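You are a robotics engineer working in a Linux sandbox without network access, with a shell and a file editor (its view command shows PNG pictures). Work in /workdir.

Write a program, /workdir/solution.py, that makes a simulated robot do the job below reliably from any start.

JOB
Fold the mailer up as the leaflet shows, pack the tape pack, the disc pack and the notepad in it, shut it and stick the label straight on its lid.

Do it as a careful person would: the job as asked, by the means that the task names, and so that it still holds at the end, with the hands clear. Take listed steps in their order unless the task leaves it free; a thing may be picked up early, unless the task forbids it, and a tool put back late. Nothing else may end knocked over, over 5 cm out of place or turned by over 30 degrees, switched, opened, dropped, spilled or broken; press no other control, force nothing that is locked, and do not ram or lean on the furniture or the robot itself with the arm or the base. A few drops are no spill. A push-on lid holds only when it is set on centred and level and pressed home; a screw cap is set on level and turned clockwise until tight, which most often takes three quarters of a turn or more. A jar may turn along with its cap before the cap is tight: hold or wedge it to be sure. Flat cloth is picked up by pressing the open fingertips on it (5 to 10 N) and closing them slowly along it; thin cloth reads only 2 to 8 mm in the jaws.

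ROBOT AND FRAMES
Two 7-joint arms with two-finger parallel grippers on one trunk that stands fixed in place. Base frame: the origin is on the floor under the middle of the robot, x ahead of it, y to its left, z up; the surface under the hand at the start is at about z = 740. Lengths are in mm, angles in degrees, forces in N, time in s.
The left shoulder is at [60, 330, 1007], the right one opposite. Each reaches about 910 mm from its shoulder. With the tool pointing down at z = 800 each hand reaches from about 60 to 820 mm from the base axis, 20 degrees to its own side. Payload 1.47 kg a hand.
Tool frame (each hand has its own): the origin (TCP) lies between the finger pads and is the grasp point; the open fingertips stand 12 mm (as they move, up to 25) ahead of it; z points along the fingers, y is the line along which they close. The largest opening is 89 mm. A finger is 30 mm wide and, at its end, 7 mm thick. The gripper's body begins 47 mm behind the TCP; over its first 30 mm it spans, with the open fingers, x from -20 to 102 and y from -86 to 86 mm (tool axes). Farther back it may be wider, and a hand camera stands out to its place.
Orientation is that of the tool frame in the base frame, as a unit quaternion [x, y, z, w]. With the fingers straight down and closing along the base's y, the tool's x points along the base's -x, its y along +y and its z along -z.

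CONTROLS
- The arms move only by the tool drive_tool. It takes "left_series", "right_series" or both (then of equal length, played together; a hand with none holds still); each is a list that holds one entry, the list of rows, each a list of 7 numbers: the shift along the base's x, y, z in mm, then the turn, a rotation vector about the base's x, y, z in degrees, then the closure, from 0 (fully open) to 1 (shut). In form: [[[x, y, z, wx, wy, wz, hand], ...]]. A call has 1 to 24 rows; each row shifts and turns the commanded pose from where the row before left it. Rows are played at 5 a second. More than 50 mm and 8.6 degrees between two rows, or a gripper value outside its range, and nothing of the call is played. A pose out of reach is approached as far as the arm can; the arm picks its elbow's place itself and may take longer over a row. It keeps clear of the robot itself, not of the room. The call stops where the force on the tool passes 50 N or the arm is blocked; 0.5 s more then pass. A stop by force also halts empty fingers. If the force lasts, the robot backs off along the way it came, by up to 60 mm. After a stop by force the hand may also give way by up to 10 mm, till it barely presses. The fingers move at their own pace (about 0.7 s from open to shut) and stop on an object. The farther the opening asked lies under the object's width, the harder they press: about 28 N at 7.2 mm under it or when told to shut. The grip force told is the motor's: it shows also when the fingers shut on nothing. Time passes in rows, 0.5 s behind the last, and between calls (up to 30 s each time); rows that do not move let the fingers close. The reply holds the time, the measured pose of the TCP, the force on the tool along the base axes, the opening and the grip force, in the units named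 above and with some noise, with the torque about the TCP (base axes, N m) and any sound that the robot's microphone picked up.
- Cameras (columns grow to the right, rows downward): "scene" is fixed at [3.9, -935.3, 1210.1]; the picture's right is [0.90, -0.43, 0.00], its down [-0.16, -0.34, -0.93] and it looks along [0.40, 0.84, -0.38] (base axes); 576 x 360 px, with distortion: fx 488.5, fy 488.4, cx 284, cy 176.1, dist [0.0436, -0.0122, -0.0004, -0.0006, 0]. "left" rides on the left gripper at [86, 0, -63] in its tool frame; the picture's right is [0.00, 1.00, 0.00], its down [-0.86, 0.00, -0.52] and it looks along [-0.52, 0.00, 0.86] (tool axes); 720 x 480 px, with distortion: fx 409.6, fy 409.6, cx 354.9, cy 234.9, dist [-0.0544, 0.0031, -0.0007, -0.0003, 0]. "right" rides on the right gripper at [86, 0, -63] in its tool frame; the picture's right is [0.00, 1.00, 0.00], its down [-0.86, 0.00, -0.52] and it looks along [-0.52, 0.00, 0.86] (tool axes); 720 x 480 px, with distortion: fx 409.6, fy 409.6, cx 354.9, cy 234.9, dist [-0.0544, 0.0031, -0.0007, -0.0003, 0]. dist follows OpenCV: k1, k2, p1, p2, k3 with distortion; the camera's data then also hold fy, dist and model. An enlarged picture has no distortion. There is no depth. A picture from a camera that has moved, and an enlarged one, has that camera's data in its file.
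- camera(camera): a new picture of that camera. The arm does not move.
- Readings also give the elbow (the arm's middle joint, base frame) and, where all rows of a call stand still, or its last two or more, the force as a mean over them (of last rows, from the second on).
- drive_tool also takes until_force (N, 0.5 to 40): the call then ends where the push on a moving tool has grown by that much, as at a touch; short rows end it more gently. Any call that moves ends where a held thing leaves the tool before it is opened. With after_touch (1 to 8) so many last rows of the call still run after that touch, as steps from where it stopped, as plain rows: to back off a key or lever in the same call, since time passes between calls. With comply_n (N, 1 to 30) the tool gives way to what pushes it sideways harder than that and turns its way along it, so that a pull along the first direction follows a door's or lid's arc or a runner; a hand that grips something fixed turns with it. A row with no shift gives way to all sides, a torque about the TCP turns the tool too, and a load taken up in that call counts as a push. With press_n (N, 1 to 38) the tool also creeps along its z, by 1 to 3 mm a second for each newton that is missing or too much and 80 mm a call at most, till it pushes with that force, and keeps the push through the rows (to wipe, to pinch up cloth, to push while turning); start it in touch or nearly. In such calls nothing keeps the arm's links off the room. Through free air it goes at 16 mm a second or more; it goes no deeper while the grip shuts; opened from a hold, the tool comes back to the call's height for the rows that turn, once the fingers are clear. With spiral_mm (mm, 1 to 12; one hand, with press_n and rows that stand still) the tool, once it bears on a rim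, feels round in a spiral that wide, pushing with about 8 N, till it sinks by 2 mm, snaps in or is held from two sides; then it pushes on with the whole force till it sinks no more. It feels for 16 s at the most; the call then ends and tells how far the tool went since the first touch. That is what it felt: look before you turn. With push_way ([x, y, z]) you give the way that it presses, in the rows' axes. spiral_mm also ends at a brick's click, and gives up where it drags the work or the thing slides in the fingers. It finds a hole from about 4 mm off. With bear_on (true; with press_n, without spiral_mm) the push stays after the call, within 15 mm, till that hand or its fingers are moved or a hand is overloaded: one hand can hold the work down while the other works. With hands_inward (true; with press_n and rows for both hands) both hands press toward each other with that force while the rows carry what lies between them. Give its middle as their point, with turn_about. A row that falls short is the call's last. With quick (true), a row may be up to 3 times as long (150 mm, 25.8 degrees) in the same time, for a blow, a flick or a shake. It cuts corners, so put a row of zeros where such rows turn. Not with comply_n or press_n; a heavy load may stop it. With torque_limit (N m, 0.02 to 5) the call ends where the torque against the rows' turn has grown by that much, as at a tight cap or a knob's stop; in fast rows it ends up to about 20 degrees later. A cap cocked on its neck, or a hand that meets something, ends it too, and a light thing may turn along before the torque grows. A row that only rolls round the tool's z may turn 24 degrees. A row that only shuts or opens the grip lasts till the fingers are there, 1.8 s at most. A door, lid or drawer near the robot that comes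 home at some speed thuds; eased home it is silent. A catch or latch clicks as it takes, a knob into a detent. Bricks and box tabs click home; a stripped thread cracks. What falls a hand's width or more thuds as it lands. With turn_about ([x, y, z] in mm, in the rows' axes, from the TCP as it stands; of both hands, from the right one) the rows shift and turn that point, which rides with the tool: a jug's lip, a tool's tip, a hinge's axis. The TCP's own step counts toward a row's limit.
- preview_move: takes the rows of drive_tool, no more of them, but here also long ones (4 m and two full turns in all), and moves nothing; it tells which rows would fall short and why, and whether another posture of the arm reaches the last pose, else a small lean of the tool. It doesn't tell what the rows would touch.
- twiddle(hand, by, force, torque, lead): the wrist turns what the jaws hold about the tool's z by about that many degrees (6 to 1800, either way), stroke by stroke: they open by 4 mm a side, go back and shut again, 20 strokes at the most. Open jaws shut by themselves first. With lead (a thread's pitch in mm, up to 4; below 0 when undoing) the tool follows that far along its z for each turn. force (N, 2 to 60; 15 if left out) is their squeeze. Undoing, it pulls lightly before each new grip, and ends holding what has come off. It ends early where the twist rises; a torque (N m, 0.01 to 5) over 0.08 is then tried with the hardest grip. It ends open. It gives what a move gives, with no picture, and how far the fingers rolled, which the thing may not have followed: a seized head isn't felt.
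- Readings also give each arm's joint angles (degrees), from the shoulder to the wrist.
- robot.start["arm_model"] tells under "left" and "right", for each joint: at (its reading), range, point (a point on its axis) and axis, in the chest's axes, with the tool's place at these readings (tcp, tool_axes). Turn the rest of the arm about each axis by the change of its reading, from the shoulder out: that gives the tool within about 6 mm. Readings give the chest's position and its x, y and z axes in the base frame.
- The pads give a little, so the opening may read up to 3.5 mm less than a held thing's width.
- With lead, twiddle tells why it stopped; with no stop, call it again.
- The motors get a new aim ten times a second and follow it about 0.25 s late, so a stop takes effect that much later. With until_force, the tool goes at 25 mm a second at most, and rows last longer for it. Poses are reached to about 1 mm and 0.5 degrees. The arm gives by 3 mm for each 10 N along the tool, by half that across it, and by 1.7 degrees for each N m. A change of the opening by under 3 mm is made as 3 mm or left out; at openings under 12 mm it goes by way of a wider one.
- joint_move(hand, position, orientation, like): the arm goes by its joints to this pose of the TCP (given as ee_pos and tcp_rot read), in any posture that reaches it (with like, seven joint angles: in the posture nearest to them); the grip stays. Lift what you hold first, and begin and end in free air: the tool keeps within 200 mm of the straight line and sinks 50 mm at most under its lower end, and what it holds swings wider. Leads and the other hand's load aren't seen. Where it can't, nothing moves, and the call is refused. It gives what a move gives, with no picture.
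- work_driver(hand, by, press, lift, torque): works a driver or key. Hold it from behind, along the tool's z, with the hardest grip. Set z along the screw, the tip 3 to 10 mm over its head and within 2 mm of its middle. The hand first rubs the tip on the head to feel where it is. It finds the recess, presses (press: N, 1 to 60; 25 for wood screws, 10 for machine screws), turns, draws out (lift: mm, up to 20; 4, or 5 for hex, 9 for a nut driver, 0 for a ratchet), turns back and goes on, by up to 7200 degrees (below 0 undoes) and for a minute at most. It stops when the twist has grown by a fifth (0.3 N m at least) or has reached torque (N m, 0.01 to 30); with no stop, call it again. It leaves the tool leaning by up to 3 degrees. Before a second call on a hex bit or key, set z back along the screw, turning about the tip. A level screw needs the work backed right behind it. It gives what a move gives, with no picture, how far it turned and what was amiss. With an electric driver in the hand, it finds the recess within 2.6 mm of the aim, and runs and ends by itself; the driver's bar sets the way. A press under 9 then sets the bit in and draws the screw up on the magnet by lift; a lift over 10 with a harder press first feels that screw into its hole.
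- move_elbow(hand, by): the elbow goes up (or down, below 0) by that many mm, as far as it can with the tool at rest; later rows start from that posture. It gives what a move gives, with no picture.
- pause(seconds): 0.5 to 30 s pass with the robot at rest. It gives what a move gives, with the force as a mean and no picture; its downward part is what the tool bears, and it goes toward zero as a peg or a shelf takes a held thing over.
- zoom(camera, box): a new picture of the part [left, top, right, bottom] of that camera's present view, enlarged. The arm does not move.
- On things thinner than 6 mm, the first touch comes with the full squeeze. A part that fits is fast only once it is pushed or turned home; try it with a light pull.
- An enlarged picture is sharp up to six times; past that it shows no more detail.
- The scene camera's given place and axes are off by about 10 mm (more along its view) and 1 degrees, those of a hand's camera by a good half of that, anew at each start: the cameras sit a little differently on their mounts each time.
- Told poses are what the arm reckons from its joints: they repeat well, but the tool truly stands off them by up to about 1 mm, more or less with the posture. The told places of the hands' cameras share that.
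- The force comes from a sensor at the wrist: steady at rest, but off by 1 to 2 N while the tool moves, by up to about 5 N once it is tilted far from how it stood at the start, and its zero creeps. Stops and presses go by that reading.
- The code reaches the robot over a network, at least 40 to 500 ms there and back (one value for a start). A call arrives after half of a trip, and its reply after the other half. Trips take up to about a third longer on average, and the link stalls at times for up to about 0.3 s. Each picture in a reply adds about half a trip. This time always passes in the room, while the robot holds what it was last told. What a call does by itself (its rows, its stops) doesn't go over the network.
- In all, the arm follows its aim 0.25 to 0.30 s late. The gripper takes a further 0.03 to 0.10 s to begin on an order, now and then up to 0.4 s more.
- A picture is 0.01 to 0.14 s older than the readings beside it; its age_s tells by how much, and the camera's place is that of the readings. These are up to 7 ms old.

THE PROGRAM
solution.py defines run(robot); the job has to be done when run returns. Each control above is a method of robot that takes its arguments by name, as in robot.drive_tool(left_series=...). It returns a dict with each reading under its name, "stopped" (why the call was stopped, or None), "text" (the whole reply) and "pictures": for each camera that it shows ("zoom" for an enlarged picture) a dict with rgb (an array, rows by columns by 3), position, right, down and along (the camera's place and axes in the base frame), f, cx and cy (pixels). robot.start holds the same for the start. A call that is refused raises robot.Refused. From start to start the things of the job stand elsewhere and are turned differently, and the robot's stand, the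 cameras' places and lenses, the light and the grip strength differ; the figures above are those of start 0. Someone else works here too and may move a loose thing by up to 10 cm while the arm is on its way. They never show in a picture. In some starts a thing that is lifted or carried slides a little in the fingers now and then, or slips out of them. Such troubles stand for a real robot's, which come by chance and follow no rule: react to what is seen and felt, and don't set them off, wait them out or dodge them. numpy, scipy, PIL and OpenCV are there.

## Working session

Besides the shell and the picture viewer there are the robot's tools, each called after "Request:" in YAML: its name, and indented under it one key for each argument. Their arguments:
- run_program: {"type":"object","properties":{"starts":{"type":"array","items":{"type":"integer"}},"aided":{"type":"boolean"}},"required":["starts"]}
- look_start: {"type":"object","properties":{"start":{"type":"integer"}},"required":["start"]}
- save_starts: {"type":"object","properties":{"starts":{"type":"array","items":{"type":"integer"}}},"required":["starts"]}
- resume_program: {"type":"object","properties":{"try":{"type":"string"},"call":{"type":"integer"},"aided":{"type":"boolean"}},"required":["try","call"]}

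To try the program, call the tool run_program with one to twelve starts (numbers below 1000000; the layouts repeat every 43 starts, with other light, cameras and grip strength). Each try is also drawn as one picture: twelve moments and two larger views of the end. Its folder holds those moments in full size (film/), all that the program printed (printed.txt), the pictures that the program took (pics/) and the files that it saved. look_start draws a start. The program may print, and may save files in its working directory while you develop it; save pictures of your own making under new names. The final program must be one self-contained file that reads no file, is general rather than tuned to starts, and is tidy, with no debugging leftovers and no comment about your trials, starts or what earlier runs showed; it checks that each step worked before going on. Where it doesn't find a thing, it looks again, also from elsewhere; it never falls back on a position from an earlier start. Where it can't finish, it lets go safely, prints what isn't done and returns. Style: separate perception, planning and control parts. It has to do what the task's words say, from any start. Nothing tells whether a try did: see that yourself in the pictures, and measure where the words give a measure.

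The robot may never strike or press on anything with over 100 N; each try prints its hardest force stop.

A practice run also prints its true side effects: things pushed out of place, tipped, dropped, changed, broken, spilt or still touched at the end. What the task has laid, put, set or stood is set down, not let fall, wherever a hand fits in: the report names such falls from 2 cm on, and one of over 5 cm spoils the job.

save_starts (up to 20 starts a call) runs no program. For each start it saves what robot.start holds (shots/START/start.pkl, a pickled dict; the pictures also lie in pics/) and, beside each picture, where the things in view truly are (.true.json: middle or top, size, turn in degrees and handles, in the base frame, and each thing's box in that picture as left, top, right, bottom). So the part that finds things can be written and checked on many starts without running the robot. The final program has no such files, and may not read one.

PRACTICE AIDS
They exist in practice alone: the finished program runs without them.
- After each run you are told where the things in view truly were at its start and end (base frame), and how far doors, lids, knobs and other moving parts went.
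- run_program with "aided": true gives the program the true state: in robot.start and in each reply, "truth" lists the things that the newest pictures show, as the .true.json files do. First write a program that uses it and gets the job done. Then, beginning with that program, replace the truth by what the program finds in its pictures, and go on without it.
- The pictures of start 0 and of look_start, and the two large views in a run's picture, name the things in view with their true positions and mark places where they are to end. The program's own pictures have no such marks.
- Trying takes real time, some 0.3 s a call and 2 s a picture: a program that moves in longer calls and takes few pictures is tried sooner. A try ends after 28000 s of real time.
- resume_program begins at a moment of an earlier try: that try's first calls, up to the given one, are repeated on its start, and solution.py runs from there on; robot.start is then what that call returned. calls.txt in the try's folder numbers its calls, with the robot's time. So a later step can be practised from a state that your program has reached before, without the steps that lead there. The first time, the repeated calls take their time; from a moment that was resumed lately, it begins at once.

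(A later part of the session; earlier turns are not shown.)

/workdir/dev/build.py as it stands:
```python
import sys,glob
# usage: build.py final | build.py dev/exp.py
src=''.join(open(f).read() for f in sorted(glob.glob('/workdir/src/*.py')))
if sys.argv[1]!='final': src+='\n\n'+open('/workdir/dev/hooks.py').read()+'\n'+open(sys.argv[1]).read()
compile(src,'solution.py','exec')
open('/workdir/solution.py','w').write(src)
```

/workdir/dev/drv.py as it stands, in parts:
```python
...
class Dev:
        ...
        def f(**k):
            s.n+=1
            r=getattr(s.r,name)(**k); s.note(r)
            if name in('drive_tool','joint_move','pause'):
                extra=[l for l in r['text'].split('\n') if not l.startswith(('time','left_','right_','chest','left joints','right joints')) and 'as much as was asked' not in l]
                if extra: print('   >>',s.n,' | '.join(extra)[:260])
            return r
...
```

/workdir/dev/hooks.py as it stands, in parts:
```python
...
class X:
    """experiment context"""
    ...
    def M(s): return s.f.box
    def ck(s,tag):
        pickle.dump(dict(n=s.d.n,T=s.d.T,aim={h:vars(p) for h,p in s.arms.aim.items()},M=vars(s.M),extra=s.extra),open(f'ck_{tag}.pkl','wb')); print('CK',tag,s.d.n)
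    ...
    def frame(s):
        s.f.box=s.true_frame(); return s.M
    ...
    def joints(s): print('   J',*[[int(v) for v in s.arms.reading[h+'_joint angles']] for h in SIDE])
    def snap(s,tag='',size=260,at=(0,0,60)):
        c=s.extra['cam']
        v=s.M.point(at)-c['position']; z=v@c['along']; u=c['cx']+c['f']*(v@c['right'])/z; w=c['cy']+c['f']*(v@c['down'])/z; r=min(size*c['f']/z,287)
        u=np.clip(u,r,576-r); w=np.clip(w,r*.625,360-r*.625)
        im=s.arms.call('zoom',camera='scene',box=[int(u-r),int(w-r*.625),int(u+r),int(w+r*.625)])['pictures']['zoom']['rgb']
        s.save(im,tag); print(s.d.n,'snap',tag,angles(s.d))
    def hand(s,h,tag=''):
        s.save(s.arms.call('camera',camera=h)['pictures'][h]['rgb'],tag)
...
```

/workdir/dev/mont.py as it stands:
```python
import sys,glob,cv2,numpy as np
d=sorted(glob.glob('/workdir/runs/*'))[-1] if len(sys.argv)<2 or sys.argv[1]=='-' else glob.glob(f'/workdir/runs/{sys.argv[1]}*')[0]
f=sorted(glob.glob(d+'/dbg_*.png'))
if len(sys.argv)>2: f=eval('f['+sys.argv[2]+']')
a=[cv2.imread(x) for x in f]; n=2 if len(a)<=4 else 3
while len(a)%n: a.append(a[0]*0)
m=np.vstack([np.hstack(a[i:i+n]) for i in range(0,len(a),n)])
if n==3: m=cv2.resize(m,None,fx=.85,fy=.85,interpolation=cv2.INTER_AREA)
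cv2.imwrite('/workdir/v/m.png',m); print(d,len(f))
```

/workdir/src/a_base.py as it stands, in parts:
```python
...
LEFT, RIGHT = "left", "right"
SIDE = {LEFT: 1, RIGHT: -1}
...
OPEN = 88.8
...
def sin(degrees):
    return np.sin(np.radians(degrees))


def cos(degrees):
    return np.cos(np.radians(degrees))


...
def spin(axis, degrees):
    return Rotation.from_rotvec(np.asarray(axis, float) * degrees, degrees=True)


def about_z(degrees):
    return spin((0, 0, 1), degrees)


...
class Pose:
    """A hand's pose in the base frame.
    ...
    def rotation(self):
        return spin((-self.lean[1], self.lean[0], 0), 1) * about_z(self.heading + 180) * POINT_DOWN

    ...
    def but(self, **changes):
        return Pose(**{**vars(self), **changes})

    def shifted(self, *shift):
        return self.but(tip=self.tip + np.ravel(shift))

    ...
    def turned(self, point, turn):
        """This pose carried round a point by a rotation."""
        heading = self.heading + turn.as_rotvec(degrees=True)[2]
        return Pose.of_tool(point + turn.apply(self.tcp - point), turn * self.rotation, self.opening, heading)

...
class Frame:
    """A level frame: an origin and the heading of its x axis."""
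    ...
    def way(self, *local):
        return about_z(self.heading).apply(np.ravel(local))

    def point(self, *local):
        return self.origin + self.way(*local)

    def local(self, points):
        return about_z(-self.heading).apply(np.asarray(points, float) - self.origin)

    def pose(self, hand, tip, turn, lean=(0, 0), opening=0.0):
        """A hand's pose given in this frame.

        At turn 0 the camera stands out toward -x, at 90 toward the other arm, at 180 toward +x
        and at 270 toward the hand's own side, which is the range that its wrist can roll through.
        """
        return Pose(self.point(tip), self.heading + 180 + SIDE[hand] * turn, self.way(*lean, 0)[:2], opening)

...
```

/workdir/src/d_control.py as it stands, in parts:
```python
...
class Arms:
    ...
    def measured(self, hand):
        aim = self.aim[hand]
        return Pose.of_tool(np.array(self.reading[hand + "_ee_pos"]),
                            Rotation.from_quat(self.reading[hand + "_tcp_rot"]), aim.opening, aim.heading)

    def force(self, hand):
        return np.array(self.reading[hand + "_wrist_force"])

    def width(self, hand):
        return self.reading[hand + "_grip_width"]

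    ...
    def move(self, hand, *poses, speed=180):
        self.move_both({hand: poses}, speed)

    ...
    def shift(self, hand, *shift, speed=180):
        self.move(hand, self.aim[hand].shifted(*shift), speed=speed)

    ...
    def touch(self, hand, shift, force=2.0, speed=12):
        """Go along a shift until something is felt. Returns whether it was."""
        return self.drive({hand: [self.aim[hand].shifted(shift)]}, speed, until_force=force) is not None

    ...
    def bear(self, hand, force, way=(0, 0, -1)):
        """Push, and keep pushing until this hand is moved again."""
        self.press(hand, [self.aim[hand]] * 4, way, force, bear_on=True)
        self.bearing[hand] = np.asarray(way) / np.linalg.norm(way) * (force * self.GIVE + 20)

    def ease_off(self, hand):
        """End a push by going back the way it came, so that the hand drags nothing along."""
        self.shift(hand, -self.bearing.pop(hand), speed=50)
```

View /workdir/v/m.png

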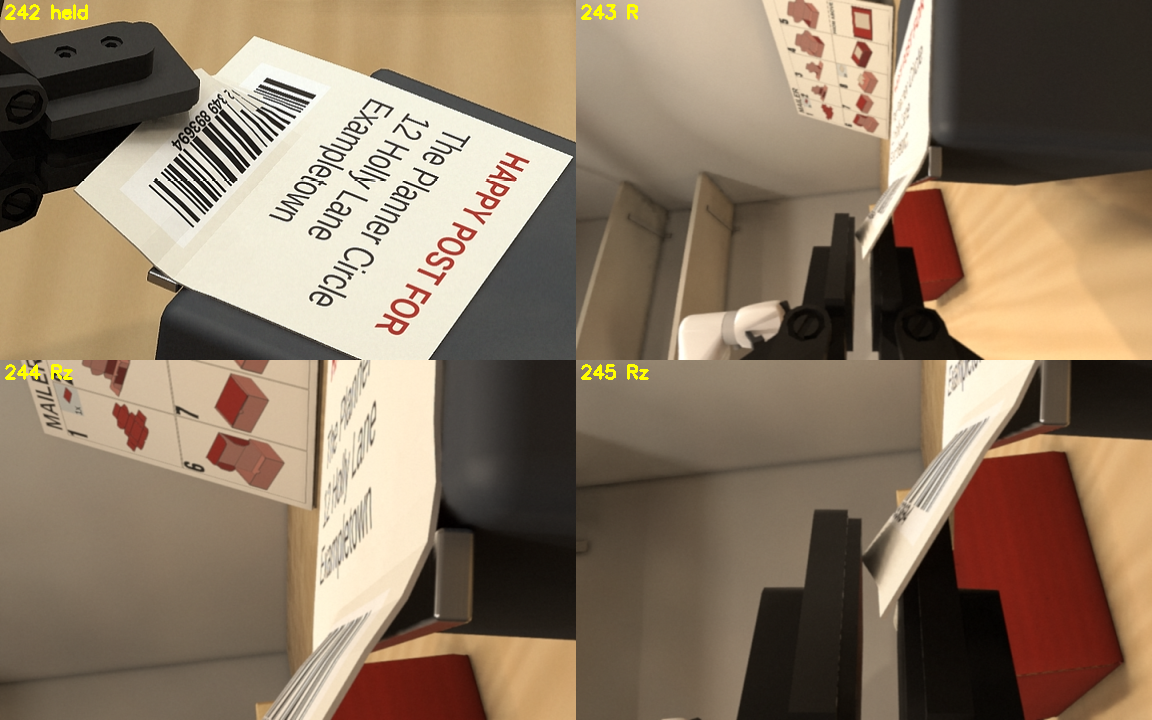

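```bash
cd /workdir; cat > dev/exp.py <<'E'
def grip(F,psi,tilt,tip,w):
    return F.pose(RIGHT,tip,270-psi,np.array([-cos(psi),-sin(psi)])*(90-tilt),w)
def run(robot):
    x=X(robot,('044','in')); a=x.arms; L=x.M; x.auto=False
    F0=a.force(RIGHT)
    def lab(tag): 
        t=x.d.T['label']; f=about_z(-L.heading).apply(a.force(RIGHT)-F0)
        print(tag,'tip',L.local(a.measured(RIGHT).tip),'F',f,'w',a.width(RIGHT),L.local(t['centre']),t['tilt'],np.array(t['foot_top_z'])-815); return np.linalg.norm(f)
    g=grip(L,65,3,(-49,-37,1.5),18); a.move(RIGHT,g,speed=40); g=g.but(opening=0); a.move(RIGHT,g,g,g); lab('grip')
    a.UNLOADED=-1
    for z in (2,4,6,8,10,12,14,17,20,24,28,33,40):
        d=z*z/60 if z<20 else 6.7+(z-20)*.6
        a.move(RIGHT,g.shifted(L.way(d*.9,d*.4,z)),speed=20)
        if lab('%d'%z)>11: break
        if z in (8,20): x.snap(str(z),at=(-10,0,10),size=80)
    x.snap('end',at=(-10,0,10),size=80); x.hand(RIGHT)
E
python3 dev/build.py dev/exp.py
```

```text
(no output)
```

Request:
resume_program:
  try: "runs/044_start5"
  call: 239
  aided: true

```text
start 5: the program ran to its end; ended at 515 s after 19 calls; force stops 0; side effects: parcel label is still touched; picture: runs/048_start5/film.png
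truly, at the start (base frame, mm): mailer middle [486.0, -121.0, 741.0], turned -93.0 degrees; tape pack middle [420.0, 291.0, 756.0], turned -91.0 degrees; mailer inside top [490.0, -121.0, 743.0], turned -93.0 degrees; disc pack middle [520.0, 284.0, 756.0], turned -98.0 degrees; notepad middle [620.0, 277.0, 756.0], turned -89.0 degrees; label middle [393.0, -451.0, 815.0], turned -116.0 degrees; mailer right front ear middle [382.0, -243.0, 741.0], turned to -0.0 degrees (shut 90.0, open 0.0); mailer front wall middle [388.0, -115.0, 741.0], turned to 0.0 degrees (shut 90.0, open 0.0); mailer right outer wall middle [477.0, -261.0, 741.0], turned to 0.0 degrees (shut 90.0, open 0.0); mailer right wall top middle [475.0, -300.0, 741.0], turned to 0.0 degrees (shut 90.0, open 0.0); mailer right inner wall middle [473.0, -340.0, 741.0], turned to 0.0 degrees (shut 90.0, open 0.0); mailer right back ear middle [575.0, -254.0, 741.0], turned to 0.0 degrees (shut 90.0, open 0.0); mailer back wall middle [584.0, -127.0, 741.0], turned to -0.0 degrees (shut 90.0, open 0.0); mailer left front ear middle [397.0, 12.0, 741.0], turned to -0.0 degrees (shut 90.0, open 0.0); goods board middle [520.0, 284.0, 744.0], turned -94.0 degrees; mailer left inner wall middle [498.0, 98.0, 741.0], turned to 0.0 degrees (shut 90.0, open 0.0)
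truly, at the end (base frame, mm): label middle [407.0, -451.0, 840.0], turned -112.0 degrees; label feeder middle [426.0, -467.0, 777.0], turned -116.0 degrees; mailer left wall top middle [456.0, 39.0, 814.0], turned to 91.1 degrees (shut 90.0, open 0.0); goods board middle [520.0, 284.0, 744.0], turned -94.0 degrees; mailer left inner wall middle [456.0, 35.0, 778.0], turned to 88.3 degrees (shut 90.0, open 0.0); mailer right wall top middle [453.0, -162.0, 814.0], turned to 91.4 degrees (shut 90.0, open 0.0); mailer right outer wall middle [453.0, -165.0, 778.0], turned to 89.6 degrees (shut 90.0, open 0.0); mailer lid middle [455.0, -62.0, 812.0], turned to 91.5 degrees (shut 90.0, open 0.0); mailer front wall middle [393.0, -61.0, 778.0], turned to 89.3 degrees (shut 90.0, open 0.0)
truly, parts that move: mailer right front ear turns from 90 (shut) to 0 (open) degrees: -0 at the start, -0 to -0 on the way, -0 at the end; mailer front wall turns from 90 (shut) to 0 (open) degrees: 0 at the start, 0 to 89.3 on the way, 89.3 at the end; mailer right outer wall turns from 90 (shut) to 0 (open) degrees: 0 at the start, 0 to 89.6 on the way, 89.6 at the end; mailer right wall top turns from 90 (shut) to 0 (open) degrees: 0 at the start, 0 to 91.4 on the way, 91.4 at the end; mailer right inner wall turns from 90 (shut) to 0 (open) degrees: 0 at the start, 0 to 88.1 on the way, 88.1 at the end; mailer right back ear turns from 90 (shut) to 0 (open) degrees: 0 at the start, 0 to 0 on the way, 0 at the end; mailer back wall turns from 90 (shut) to 0 (open) degrees: -0 at the start, -0 to -0 on the way, -0 at the end; mailer left front ear turns from 90 (shut) to 0 (open) degrees: -0 at the start, -0 to -0 on the way, -0 at the end
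grip tip [-49.3 -36.7   1.8] F [ 0.7 -0.   1.4] w 0.4 [0. 0. 1.] 0 [-1.  3.]
2 tip [-49.2 -36.7   3.2] F [-2.5 -0.6  0.9] w 0.4 [0. 0. 2.] 1 [-1.  4.]
4 tip [-49.  -36.5   5.6] F [-2.6 -0.6  0.2] w 0.4 [0. 0. 3.] 5 [-1.  6.]
6 tip [-49.3 -36.4   7.2] F [-2.6 -0.3  0.4] w 0.4 [0. 0. 4.] 9 [-1.  8.]
8 tip [-49.2 -36.1   9.2] F [-2.7  0.   0.3] w 0.4 [0. 0. 4.] 12 [-1. 10.]
246 snap 8 B?91 F=89 lBE?90 lFE?90 lIW=88 lLW=89 lOW=90 lWT=91 Lid=92 rBE?90 rFE?90 rIW=88 rLW=89 rOW=90 rWT=91 T=88
10 tip [-46.8 -35.9  11.7] F [ 0.6 -0.1  0.6] w 0.4 [1.8 0.9 6. ] 8 [ 0. 12.]
12 tip [-46.7 -35.9  13.8] F [ 0.5 -0.4  0.2] w 0.4 [1.8 0.9 7. ] 10 [ 0. 15.]
14 tip [-45.7 -35.   15.8] F [ 0.8 -0.2  0.6] w 0.4 [2.7 1.3 9. ] 11 [ 0. 17.]
17 tip [-44.9 -34.   19.2] F [ 0.6 -0.1  0.7] w 0.4 [ 3.2  2.7 11. ] 13 [ 0. 22.]
20 tip [-42.7 -34.   21.4] F [ 0.5 -0.3  0.6] w 0.4 [ 5.4  2.6 12. ] 14 [ 0. 25.]
252 snap 20 B?91 F=89 lBE?90 lFE?90 lIW=88 lLW=89 lOW=90 lWT=91 Lid=92 rBE?90 rFE?90 rIW=88 rLW=89 rOW=90 rWT=91 T=88
24 tip [-40.4 -32.8  25.2] F [ 1.  -0.3  0.4] w 0.4 [ 7.2  3.5 15. ] 16 [ 0. 29.]
28 tip [-38.4 -31.8  29.2] F [ 0.5 -0.4  0.9] w 0.4 [ 8.1  3.9 17. ] 18 [ 0. 35.]
33 tip [-35.5 -30.5  34. ] F [ 0.6 -0.1  0.4] w 0.4 [10.8  5.3 20. ] 21 [ 0. 41.]
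40 tip [-32.4 -29.   41.7] F [ 0.4 -0.3  0.5] w 0.4 [12.6  6.1 25. ] 25 [ 1. 50.]
257 snap end B?91 F=89 lBE?90 lFE?90 lIW=88 lLW=89 lOW=90 lWT=91 Lid=92 rBE?90 rFE?90 rIW=88 rLW=89 rOW=90 rWT=91 T=88
```

```bash
cd /workdir
cat >> dev/hooks.py <<'E'
def overlook(point,heading,opening=OPEN):
    p=Pose((0,0,0),heading,(-31.2*cos(heading),-31.2*sin(heading)),opening)
    return p.shifted(np.asarray(point,float)-p.tcp-p.rotation.apply([86,0,-63]))
E
cat > dev/exp.py <<'E'
def grip(F,w=0,psi=65,tilt=3,tip=(-49,-37,1.5)):
    return F.pose(RIGHT,tip,270-psi,np.array([-cos(psi),-sin(psi)])*(90-tilt),w)
def run(robot):
    x=X(robot,('044','in')); a=x.arms; x.auto=False; x.d.n=258; M=x.frame()
    for h in SIDE: a.aim[h]=a.measured(h)
    a.aim[RIGHT].opening=0; a.aim[RIGHT]=a.measured(RIGHT)
    def lab(F,tag=''): 
        t=x.d.T['label']; print(tag,'tip',F.local(a.measured(RIGHT).tip),a.force(RIGHT),a.width(RIGHT),'label',F.local(t['centre']),t['yaw']+90-F.heading,t['tilt'],np.array(t['foot_top_z'])-F.origin[2])
    a.shift(RIGHT,0,0,60,speed=50)
    G=Frame(M.point(0,-20,75),M.heading); x.f.box=G
    def lay(z,w=0):
        h=grip(G,w); k=min(z/52,1)**2
        return h.turned(h.tip,spin(G.way(-.7,.7,0),np.interp(z,(13,50),(15,0)))).shifted(G.way(11*k,8*k,z))
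    a.move(RIGHT,lay(100),speed=100); a.move(RIGHT,lay(70),speed=50); x.joints(); lab(G,'hover')
    a.move(LEFT,overlook(G.point(20,30,250),G.heading+270)); x.hand(LEFT,'hover'); x.ck('hover')
    for z in (55,45,35,25,13):
        a.move(RIGHT,lay(z+5),lay(z),speed=25); lab(G)
    x.hand(LEFT,'laid'); x.hand(RIGHT,'laid'); x.ck('laid')
    a.move(RIGHT,lay(13,14).shifted(0,0,7),speed=25); lab(G,'open'); x.hand(RIGHT,'open')
    for k in range(3): a.shift(RIGHT,G.way(-7,-7,0),speed=20); lab(G,'out')
    x.hand(LEFT,'out'); x.hand(RIGHT,'out')
E
python3 dev/build.py dev/exp.py; tail -2 runs/048_start5/calls.txt
```

```text
257 515.1 s zoom
258 515.2 s camera
```

Request:
resume_program:
  try: "runs/048_start5"
  call: 258
  aided: true

```text
start 5: the program ran to its end; ended at 537 s after 19 calls; force stops 0; side effects: parcel label is still touched; picture: runs/049_start5/film.png
truly, at the start (base frame, mm): mailer middle [486.0, -121.0, 741.0], turned -93.0 degrees; tape pack middle [420.0, 291.0, 756.0], turned -91.0 degrees; mailer inside top [490.0, -121.0, 743.0], turned -93.0 degrees; disc pack middle [520.0, 284.0, 756.0], turned -98.0 degrees; notepad middle [620.0, 277.0, 756.0], turned -89.0 degrees; label middle [393.0, -451.0, 815.0], turned -116.0 degrees; mailer right front ear middle [382.0, -243.0, 741.0], turned to -0.0 degrees (shut 90.0, open 0.0); mailer front wall middle [388.0, -115.0, 741.0], turned to 0.0 degrees (shut 90.0, open 0.0); mailer right outer wall middle [477.0, -261.0, 741.0], turned to 0.0 degrees (shut 90.0, open 0.0); mailer right wall top middle [475.0, -300.0, 741.0], turned to 0.0 degrees (shut 90.0, open 0.0); mailer right inner wall middle [473.0, -340.0, 741.0], turned to 0.0 degrees (shut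 90.0, open 0.0); mailer right back ear middle [575.0, -254.0, 741.0], turned to 0.0 degrees (shut 90.0, open 0.0); mailer back wall middle [584.0, -127.0, 741.0], turned to -0.0 degrees (shut 90.0, open 0.0); mailer left front ear middle [397.0, 12.0, 741.0], turned to -0.0 degrees (shut 90.0, open 0.0); goods board middle [520.0, 284.0, 744.0], turned -94.0 degrees; mailer left inner wall middle [498.0, 98.0, 741.0], turned to 0.0 degrees (shut 90.0, open 0.0)
truly, at the end (base frame, mm): label middle [435.0, -105.0, 822.0], turned -93.0 degrees; mailer right wall top middle [429.0, -185.0, 814.0], turned to 91.4 degrees (shut 90.0, open 0.0); mailer right lid wing middle [431.0, -178.0, 785.0], turned to 89.2 degrees (shut 90.0, open 0.0); mailer right inner wall middle [429.0, -182.0, 778.0], turned to 88.1 degrees (shut 90.0, open 0.0); mailer right outer wall middle [429.0, -189.0, 778.0], turned to 89.6 degrees (shut 90.0, open 0.0); mailer lid middle [437.0, -85.0, 812.0], turned to 91.4 degrees (shut 90.0, open 0.0); mailer front wall middle [374.0, -81.0, 778.0], turned to 89.4 degrees (shut 90.0, open 0.0); mailer tuck flap middle [378.0, -81.0, 777.0], turned to 88.3 degrees (shut 90.0, open 0.0); mailer back wall middle [497.0, -90.0, 778.0], turned to 90.7 degrees (shut 90.0, open 0.0); mailer left wall top middle [443.0, 15.0, 814.0], turned to 91.1 degrees (shut 90.0, open 0.0); mailer left lid wing middle [444.0, 7.0, 785.0], turned to 89.2 degrees (shut 90.0, open 0.0); mailer left inner wall middle [443.0, 11.0, 778.0], turned to 88.3 degrees (shut 90.0, open 0.0); mailer left outer wall middle [444.0, 18.0, 778.0], turned to 89.6 degrees (shut 90.0, open 0.0); label feeder middle [426.0, -467.0, 777.0], turned -116.0 degrees; goods board middle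 [520.0, 284.0, 744.0], turned -94.0 degrees
truly, parts that move: mailer right front ear turns from 90 (shut) to 0 (open) degrees: -0 at the start, -0 to -0 on the way, -0 at the end; mailer front wall turns from 90 (shut) to 0 (open) degrees: 0 at the start, 0 to 89.4 on the way, 89.4 at the end; mailer right outer wall turns from 90 (shut) to 0 (open) degrees: 0 at the start, 0 to 89.6 on the way, 89.6 at the end; mailer right wall top turns from 90 (shut) to 0 (open) degrees: 0 at the start, 0 to 91.4 on the way, 91.4 at the end; mailer right inner wall turns from 90 (shut) to 0 (open) degrees: 0 at the start, 0 to 88.1 on the way, 88.1 at the end; mailer right back ear turns from 90 (shut) to 0 (open) degrees: 0 at the start, 0 to 0 on the way, 0 at the end; mailer back wall turns from 90 (shut) to 0 (open) degrees: -0 at the start, -0 to 90.7 on the way, 90.7 at the end; mailer left front ear turns from 90 (shut) to 0 (open) degrees: -0 at the start, -0 to -0 on the way, -0 at the end
   J [46, -26, -27, 132, -12, 71, -95] [81, -96, -103, 167, 42, -8, -56]
hover tip [-37.6 -28.3  71.4] [1.5 5.5 3.2] 0.4 label [ 8.2  7.1 54. ] 4.0 26 [28. 80.]
CK hover 263
 tip [-37.3 -28.6  57.1] [1.9 5.2 3. ] 0.4 label [ 8.2  6.1 40. ] 4.0 26 [14. 65.]
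 tip [-39.7 -30.8  46.9] [1.8 5.1 2.9] 0.4 label [ 5.3  4.1 27. ] 4.0 27 [ 1. 54.]
 tip [-43.3 -33.3  36.5] [1.6 4.9 2.7] 0.4 label [ 4.3  2.1 19. ] 2.0 21 [ 1. 38.]
 tip [-45.4 -34.4  26.5] [1.7 4.5 2.8] 0.4 label [ 3.3  1.1 14. ] 1.0 15 [ 0. 28.]
 tip [-47.3 -35.7  15. ] [1.7 4.1 2.9] 0.4 label [0.3 0.  8. ] 1.0 6 [-1. 17.]
CK laid 270
open tip [-47.2 -35.7  21.8] [2.1 4.5 2.8] 14.0 label [-0.6 -1.   8. ] 1.0 13 [-3. 18.]
out tip [-54.7 -43.1  21.6] [1.8 4.5 2.5] 14.0 label [-7.5 -9.1  8. ] 0.0 13 [-2. 18.]
out tip [-61.9 -49.8  21.7] [2.3 4.5 2.4] 14.0 label [-13.4 -16.2   7. ] -1.0 13 [-2. 17.]
out tip [-68.6 -56.6  21.5] [2.2 4.7 2.7] 14.0 label [-19.2 -23.3   7. ] -2.0 13 [-2. 17.]
```

```bash
cd /workdir; python3 dev/mont.py
```

```text
/workdir/runs/049_start5 6
```

View /workdir/v/m.png

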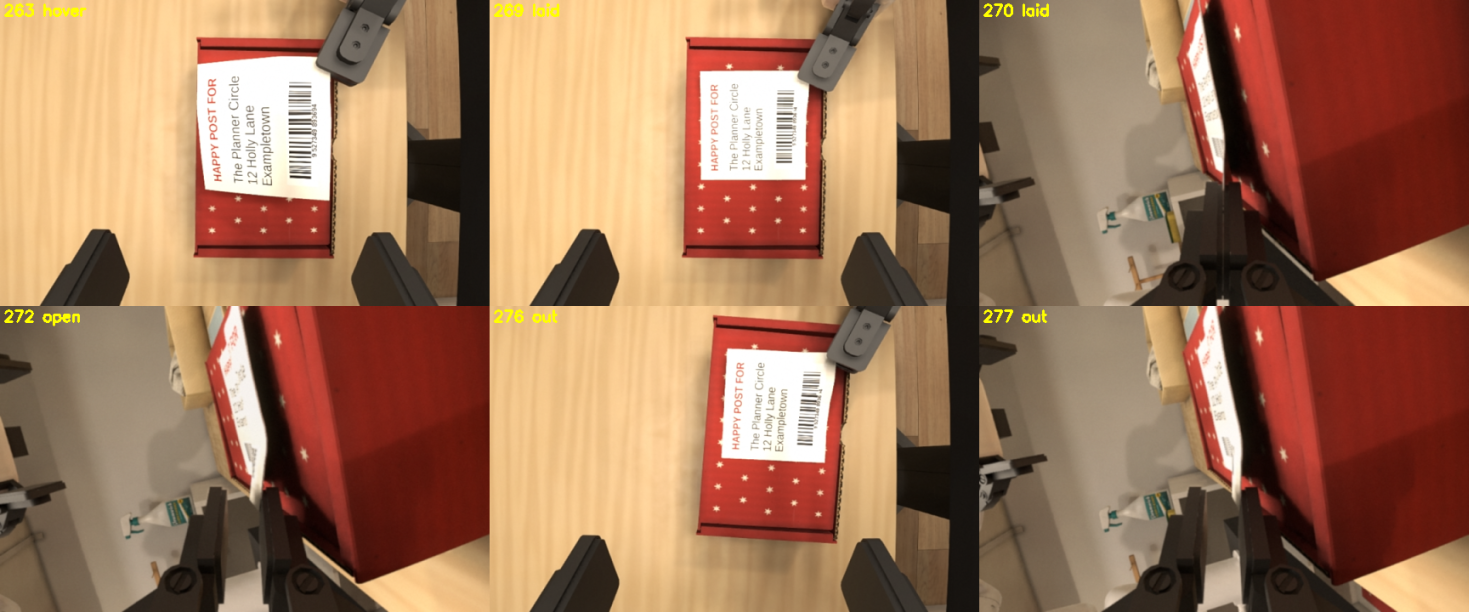

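```bash
cd /workdir
cat > dev/exp.py <<'E'
def run(robot):
    x=X(robot,('049','laid')); a=x.arms; x.auto=False; G=x.M
    def lab(F,tag=''): 
        t=x.d.T['label']; print(tag,'tip',F.local(a.measured(RIGHT).tip),a.force(RIGHT),a.width(RIGHT),'L',F.local(a.measured(LEFT).tip),a.force(LEFT),F.local(t['centre']),t['yaw']+90-F.heading,t['tilt'],np.array(t['foot_top_z'])-F.origin[2])
    p=G.pose(LEFT,(8,12,12),225,(6,6))
    a.move(LEFT,p.shifted(G.way(20,30,80)),p); a.touch(LEFT,(0,0,-20)); lab(G,'touch'); a.bear(LEFT,16); lab(G,'bear'); x.ck('held')
    a.move(RIGHT,a.aim[RIGHT].but(opening=14).shifted(0,0,7),speed=25); lab(G,'open')
    a.UNLOADED=-1
    for k in range(7): a.shift(RIGHT,G.way(-2,-2,0),speed=20); lab(G,'out')
    x.hand(RIGHT,'out')
    a.shift(RIGHT,G.way(-15,-15,0),speed=20); lab(G,'out'); x.hand(RIGHT,'out')
    a.UNLOADED=2.5; a.ease_off(LEFT); a.move(LEFT,overlook(G.point(20,30,250),G.heading+270)); x.hand(LEFT,'free'); lab(G); x.ck('free')
    x.snap('free',at=(0,0,0),size=90)
E
python3 dev/build.py dev/exp.py
```

```text
(no output)
```

Request:
resume_program:
  try: "runs/049_start5"
  call: 270
  aided: true

```text
start 5: the program ran to its end; ended at 555 s after 18 calls; force stops 0; side effects: none; picture: runs/050_start5/film.png
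truly, at the start (base frame, mm): mailer middle [486.0, -121.0, 741.0], turned -93.0 degrees; tape pack middle [420.0, 291.0, 756.0], turned -91.0 degrees; mailer inside top [490.0, -121.0, 743.0], turned -93.0 degrees; disc pack middle [520.0, 284.0, 756.0], turned -98.0 degrees; notepad middle [620.0, 277.0, 756.0], turned -89.0 degrees; label middle [393.0, -451.0, 815.0], turned -116.0 degrees; mailer right front ear middle [382.0, -243.0, 741.0], turned to -0.0 degrees (shut 90.0, open 0.0); mailer front wall middle [388.0, -115.0, 741.0], turned to 0.0 degrees (shut 90.0, open 0.0); mailer right outer wall middle [477.0, -261.0, 741.0], turned to 0.0 degrees (shut 90.0, open 0.0); mailer right wall top middle [475.0, -300.0, 741.0], turned to 0.0 degrees (shut 90.0, open 0.0); mailer right inner wall middle [473.0, -340.0, 741.0], turned to 0.0 degrees (shut 90.0, open 0.0); mailer right back ear middle [575.0, -254.0, 741.0], turned to 0.0 degrees (shut 90.0, open 0.0); mailer back wall middle [584.0, -127.0, 741.0], turned to -0.0 degrees (shut 90.0, open 0.0); mailer left front ear middle [397.0, 12.0, 741.0], turned to -0.0 degrees (shut 90.0, open 0.0); goods board middle [520.0, 284.0, 744.0], turned -94.0 degrees; mailer left inner wall middle [498.0, 98.0, 741.0], turned to 0.0 degrees (shut 90.0, open 0.0)
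truly, at the end (base frame, mm): mailer middle [455.0, -62.0, 741.0], turned -91.0 degrees; label middle [456.0, -83.0, 814.0], turned -90.0 degrees; mailer right wall top middle [453.0, -162.0, 814.0], turned to 91.4 degrees (shut 90.0, open 0.0); mailer right lid wing middle [455.0, -154.0, 785.0], turned to 89.2 degrees (shut 90.0, open 0.0); mailer right outer wall middle [453.0, -165.0, 778.0], turned to 89.6 degrees (shut 90.0, open 0.0); mailer right inner wall middle [453.0, -158.0, 778.0], turned to 88.1 degrees (shut 90.0, open 0.0); mailer front wall middle [393.0, -61.0, 778.0], turned to 89.4 degrees (shut 90.0, open 0.0); mailer tuck flap middle [396.0, -61.0, 777.0], turned to 88.1 degrees (shut 90.0, open 0.0); mailer lid middle [456.0, -62.0, 812.0], turned to 91.5 degrees (shut 90.0, open 0.0); mailer left wall top middle [457.0, 38.0, 814.0], turned to 91.1 degrees (shut 90.0, open 0.0); mailer left lid wing middle [458.0, 30.0, 785.0], turned to 89.2 degrees (shut 90.0, open 0.0); mailer back wall middle [516.0, -63.0, 778.0], turned to 90.7 degrees (shut 90.0, open 0.0); mailer left inner wall middle [457.0, 34.0, 778.0], turned to 88.3 degrees (shut 90.0, open 0.0); mailer left outer wall middle [457.0, 42.0, 778.0], turned to 89.6 degrees (shut 90.0, open 0.0); mailer left front ear middle [423.0, 39.0, 777.0], turned to 89.5 degrees (shut 90.0, open 0.0); label feeder middle [426.0, -467.0, 777.0], turned -116.0 degrees
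truly, parts that move: mailer right front ear turns from 90 (shut) to 0 (open) degrees: -0 at the start, -0 to -0 on the way, -0 at the end; mailer front wall turns from 90 (shut) to 0 (open) degrees: 0 at the start, 0 to 89.4 on the way, 89.4 at the end; mailer right outer wall turns from 90 (shut) to 0 (open) degrees: 0 at the start, 0 to 89.6 on the way, 89.6 at the end; mailer right wall top turns from 90 (shut) to 0 (open) degrees: 0 at the start, 0 to 91.4 on the way, 91.4 at the end; mailer right inner wall turns from 90 (shut) to 0 (open) degrees: 0 at the start, 0 to 88.1 on the way, 88.1 at the end; mailer right back ear turns from 90 (shut) to 0 (open) degrees: 0 at the start, 0 to 0 on the way, 0 at the end; mailer back wall turns from 90 (shut) to 0 (open) degrees: -0 at the start, -0 to 90.7 on the way, 90.7 at the end; mailer left front ear turns from 90 (shut) to 0 (open) degrees: -0 at the start, -0 to 89.5 on the way, 89.5 at the end
touch tip [-47.7 -36.   14.8] [1.7 4.3 2.5] 0.4 L [ 7.7 11.6  1.5] [0.2 0.6 0.5] [0.3 0.  8. ] 1.0 6 [-1. 17.]
bear tip [-47.3 -36.4  14.9] [3.3 4.  2.4] 0.4 L [ 8.9 10.9  1.1] [-6.   5.4 17.1] [1.3 0.  8. ] 1.0 7 [-2. 17.]
CK held 273
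open tip [-47.8 -35.9  21.6] [1.  4.6 2.3] 14.4 L [ 9.  10.8  1.1] [-5.6  4.8 16.9] [ 1.4 -1.   8. ] 1.0 11 [-1. 17.]
out tip [-50.1 -37.8  22.2] [1.5 4.3 2.6] 14.4 L [ 9.  10.8  1.1] [-5.5  4.9 16.8] [ 1.4 -1.   8. ] 1.0 11 [-1. 16.]
out tip [-51.6 -40.3  22.3] [1.6 4.1 2.8] 14.4 L [ 9.1 10.8  1.1] [-5.6  4.8 17.1] [ 1.4 -1.   7. ] 1.0 11 [-1. 16.]
out tip [-53.9 -41.9  22.2] [1.4 4.1 2.6] 14.4 L [ 9.1 10.7  1.1] [-5.5  4.9 17. ] [ 1.4 -1.   7. ] 1.0 10 [-1. 14.]
out tip [-55.6 -43.8  22.4] [1.6 4.5 2.5] 14.4 L [ 9.2 10.7  1.1] [-5.3  4.7 16.7] [ 1.4 -1.   5. ] 1.0 11 [-1. 11.]
out tip [-57.6 -45.8  22.3] [1.6 4.3 2.6] 14.4 L [ 9.2 10.7  1.1] [-5.3  4.6 16.7] [ 1.4 -1.   5. ] 1.0 11 [-1. 11.]
out tip [-59.6 -48.3  21.6] [1.5 4.1 2.6] 14.4 L [ 9.2 10.6  1.1] [-4.9  4.5 16.5] [ 1.4 -1.   5. ] 1.0 11 [-1. 11.]
out tip [-62.3 -49.7  22. ] [1.6 4.4 2.4] 14.4 L [ 9.2 10.5  1.1] [-5.1  4.3 16.4] [ 1.4 -1.   5. ] 1.0 11 [-1. 11.]
out tip [-76.5 -65.4  21.7] [1.9 4.4 2.6] 14.4 L [ 9.3 10.5  1.1] [-4.6  4.3 16.2] [ 1.4 -1.   5. ] 1.0 11 [-1. 11.]
 tip [-76.  -65.5  21.5] [1.8 4.1 2.4] 14.4 L [ 19.8  64.3 140.3] [ 0.4  1.2 -0.7] [ 1.4 -1.  -1. ] 1.0 2 [-3.  1.]
CK free 287
288 snap free B=91 F=89 lBE?90 lFE=90 lIW=88 lLW=89 lOW=90 lWT=91 Lid=92 rBE?90 rFE?90 rIW=88 rLW=89 rOW=90 rWT=91 T=88
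```

```bash
cd /workdir; python3 dev/mont.py
```

```text
/workdir/runs/050_start5 4
```

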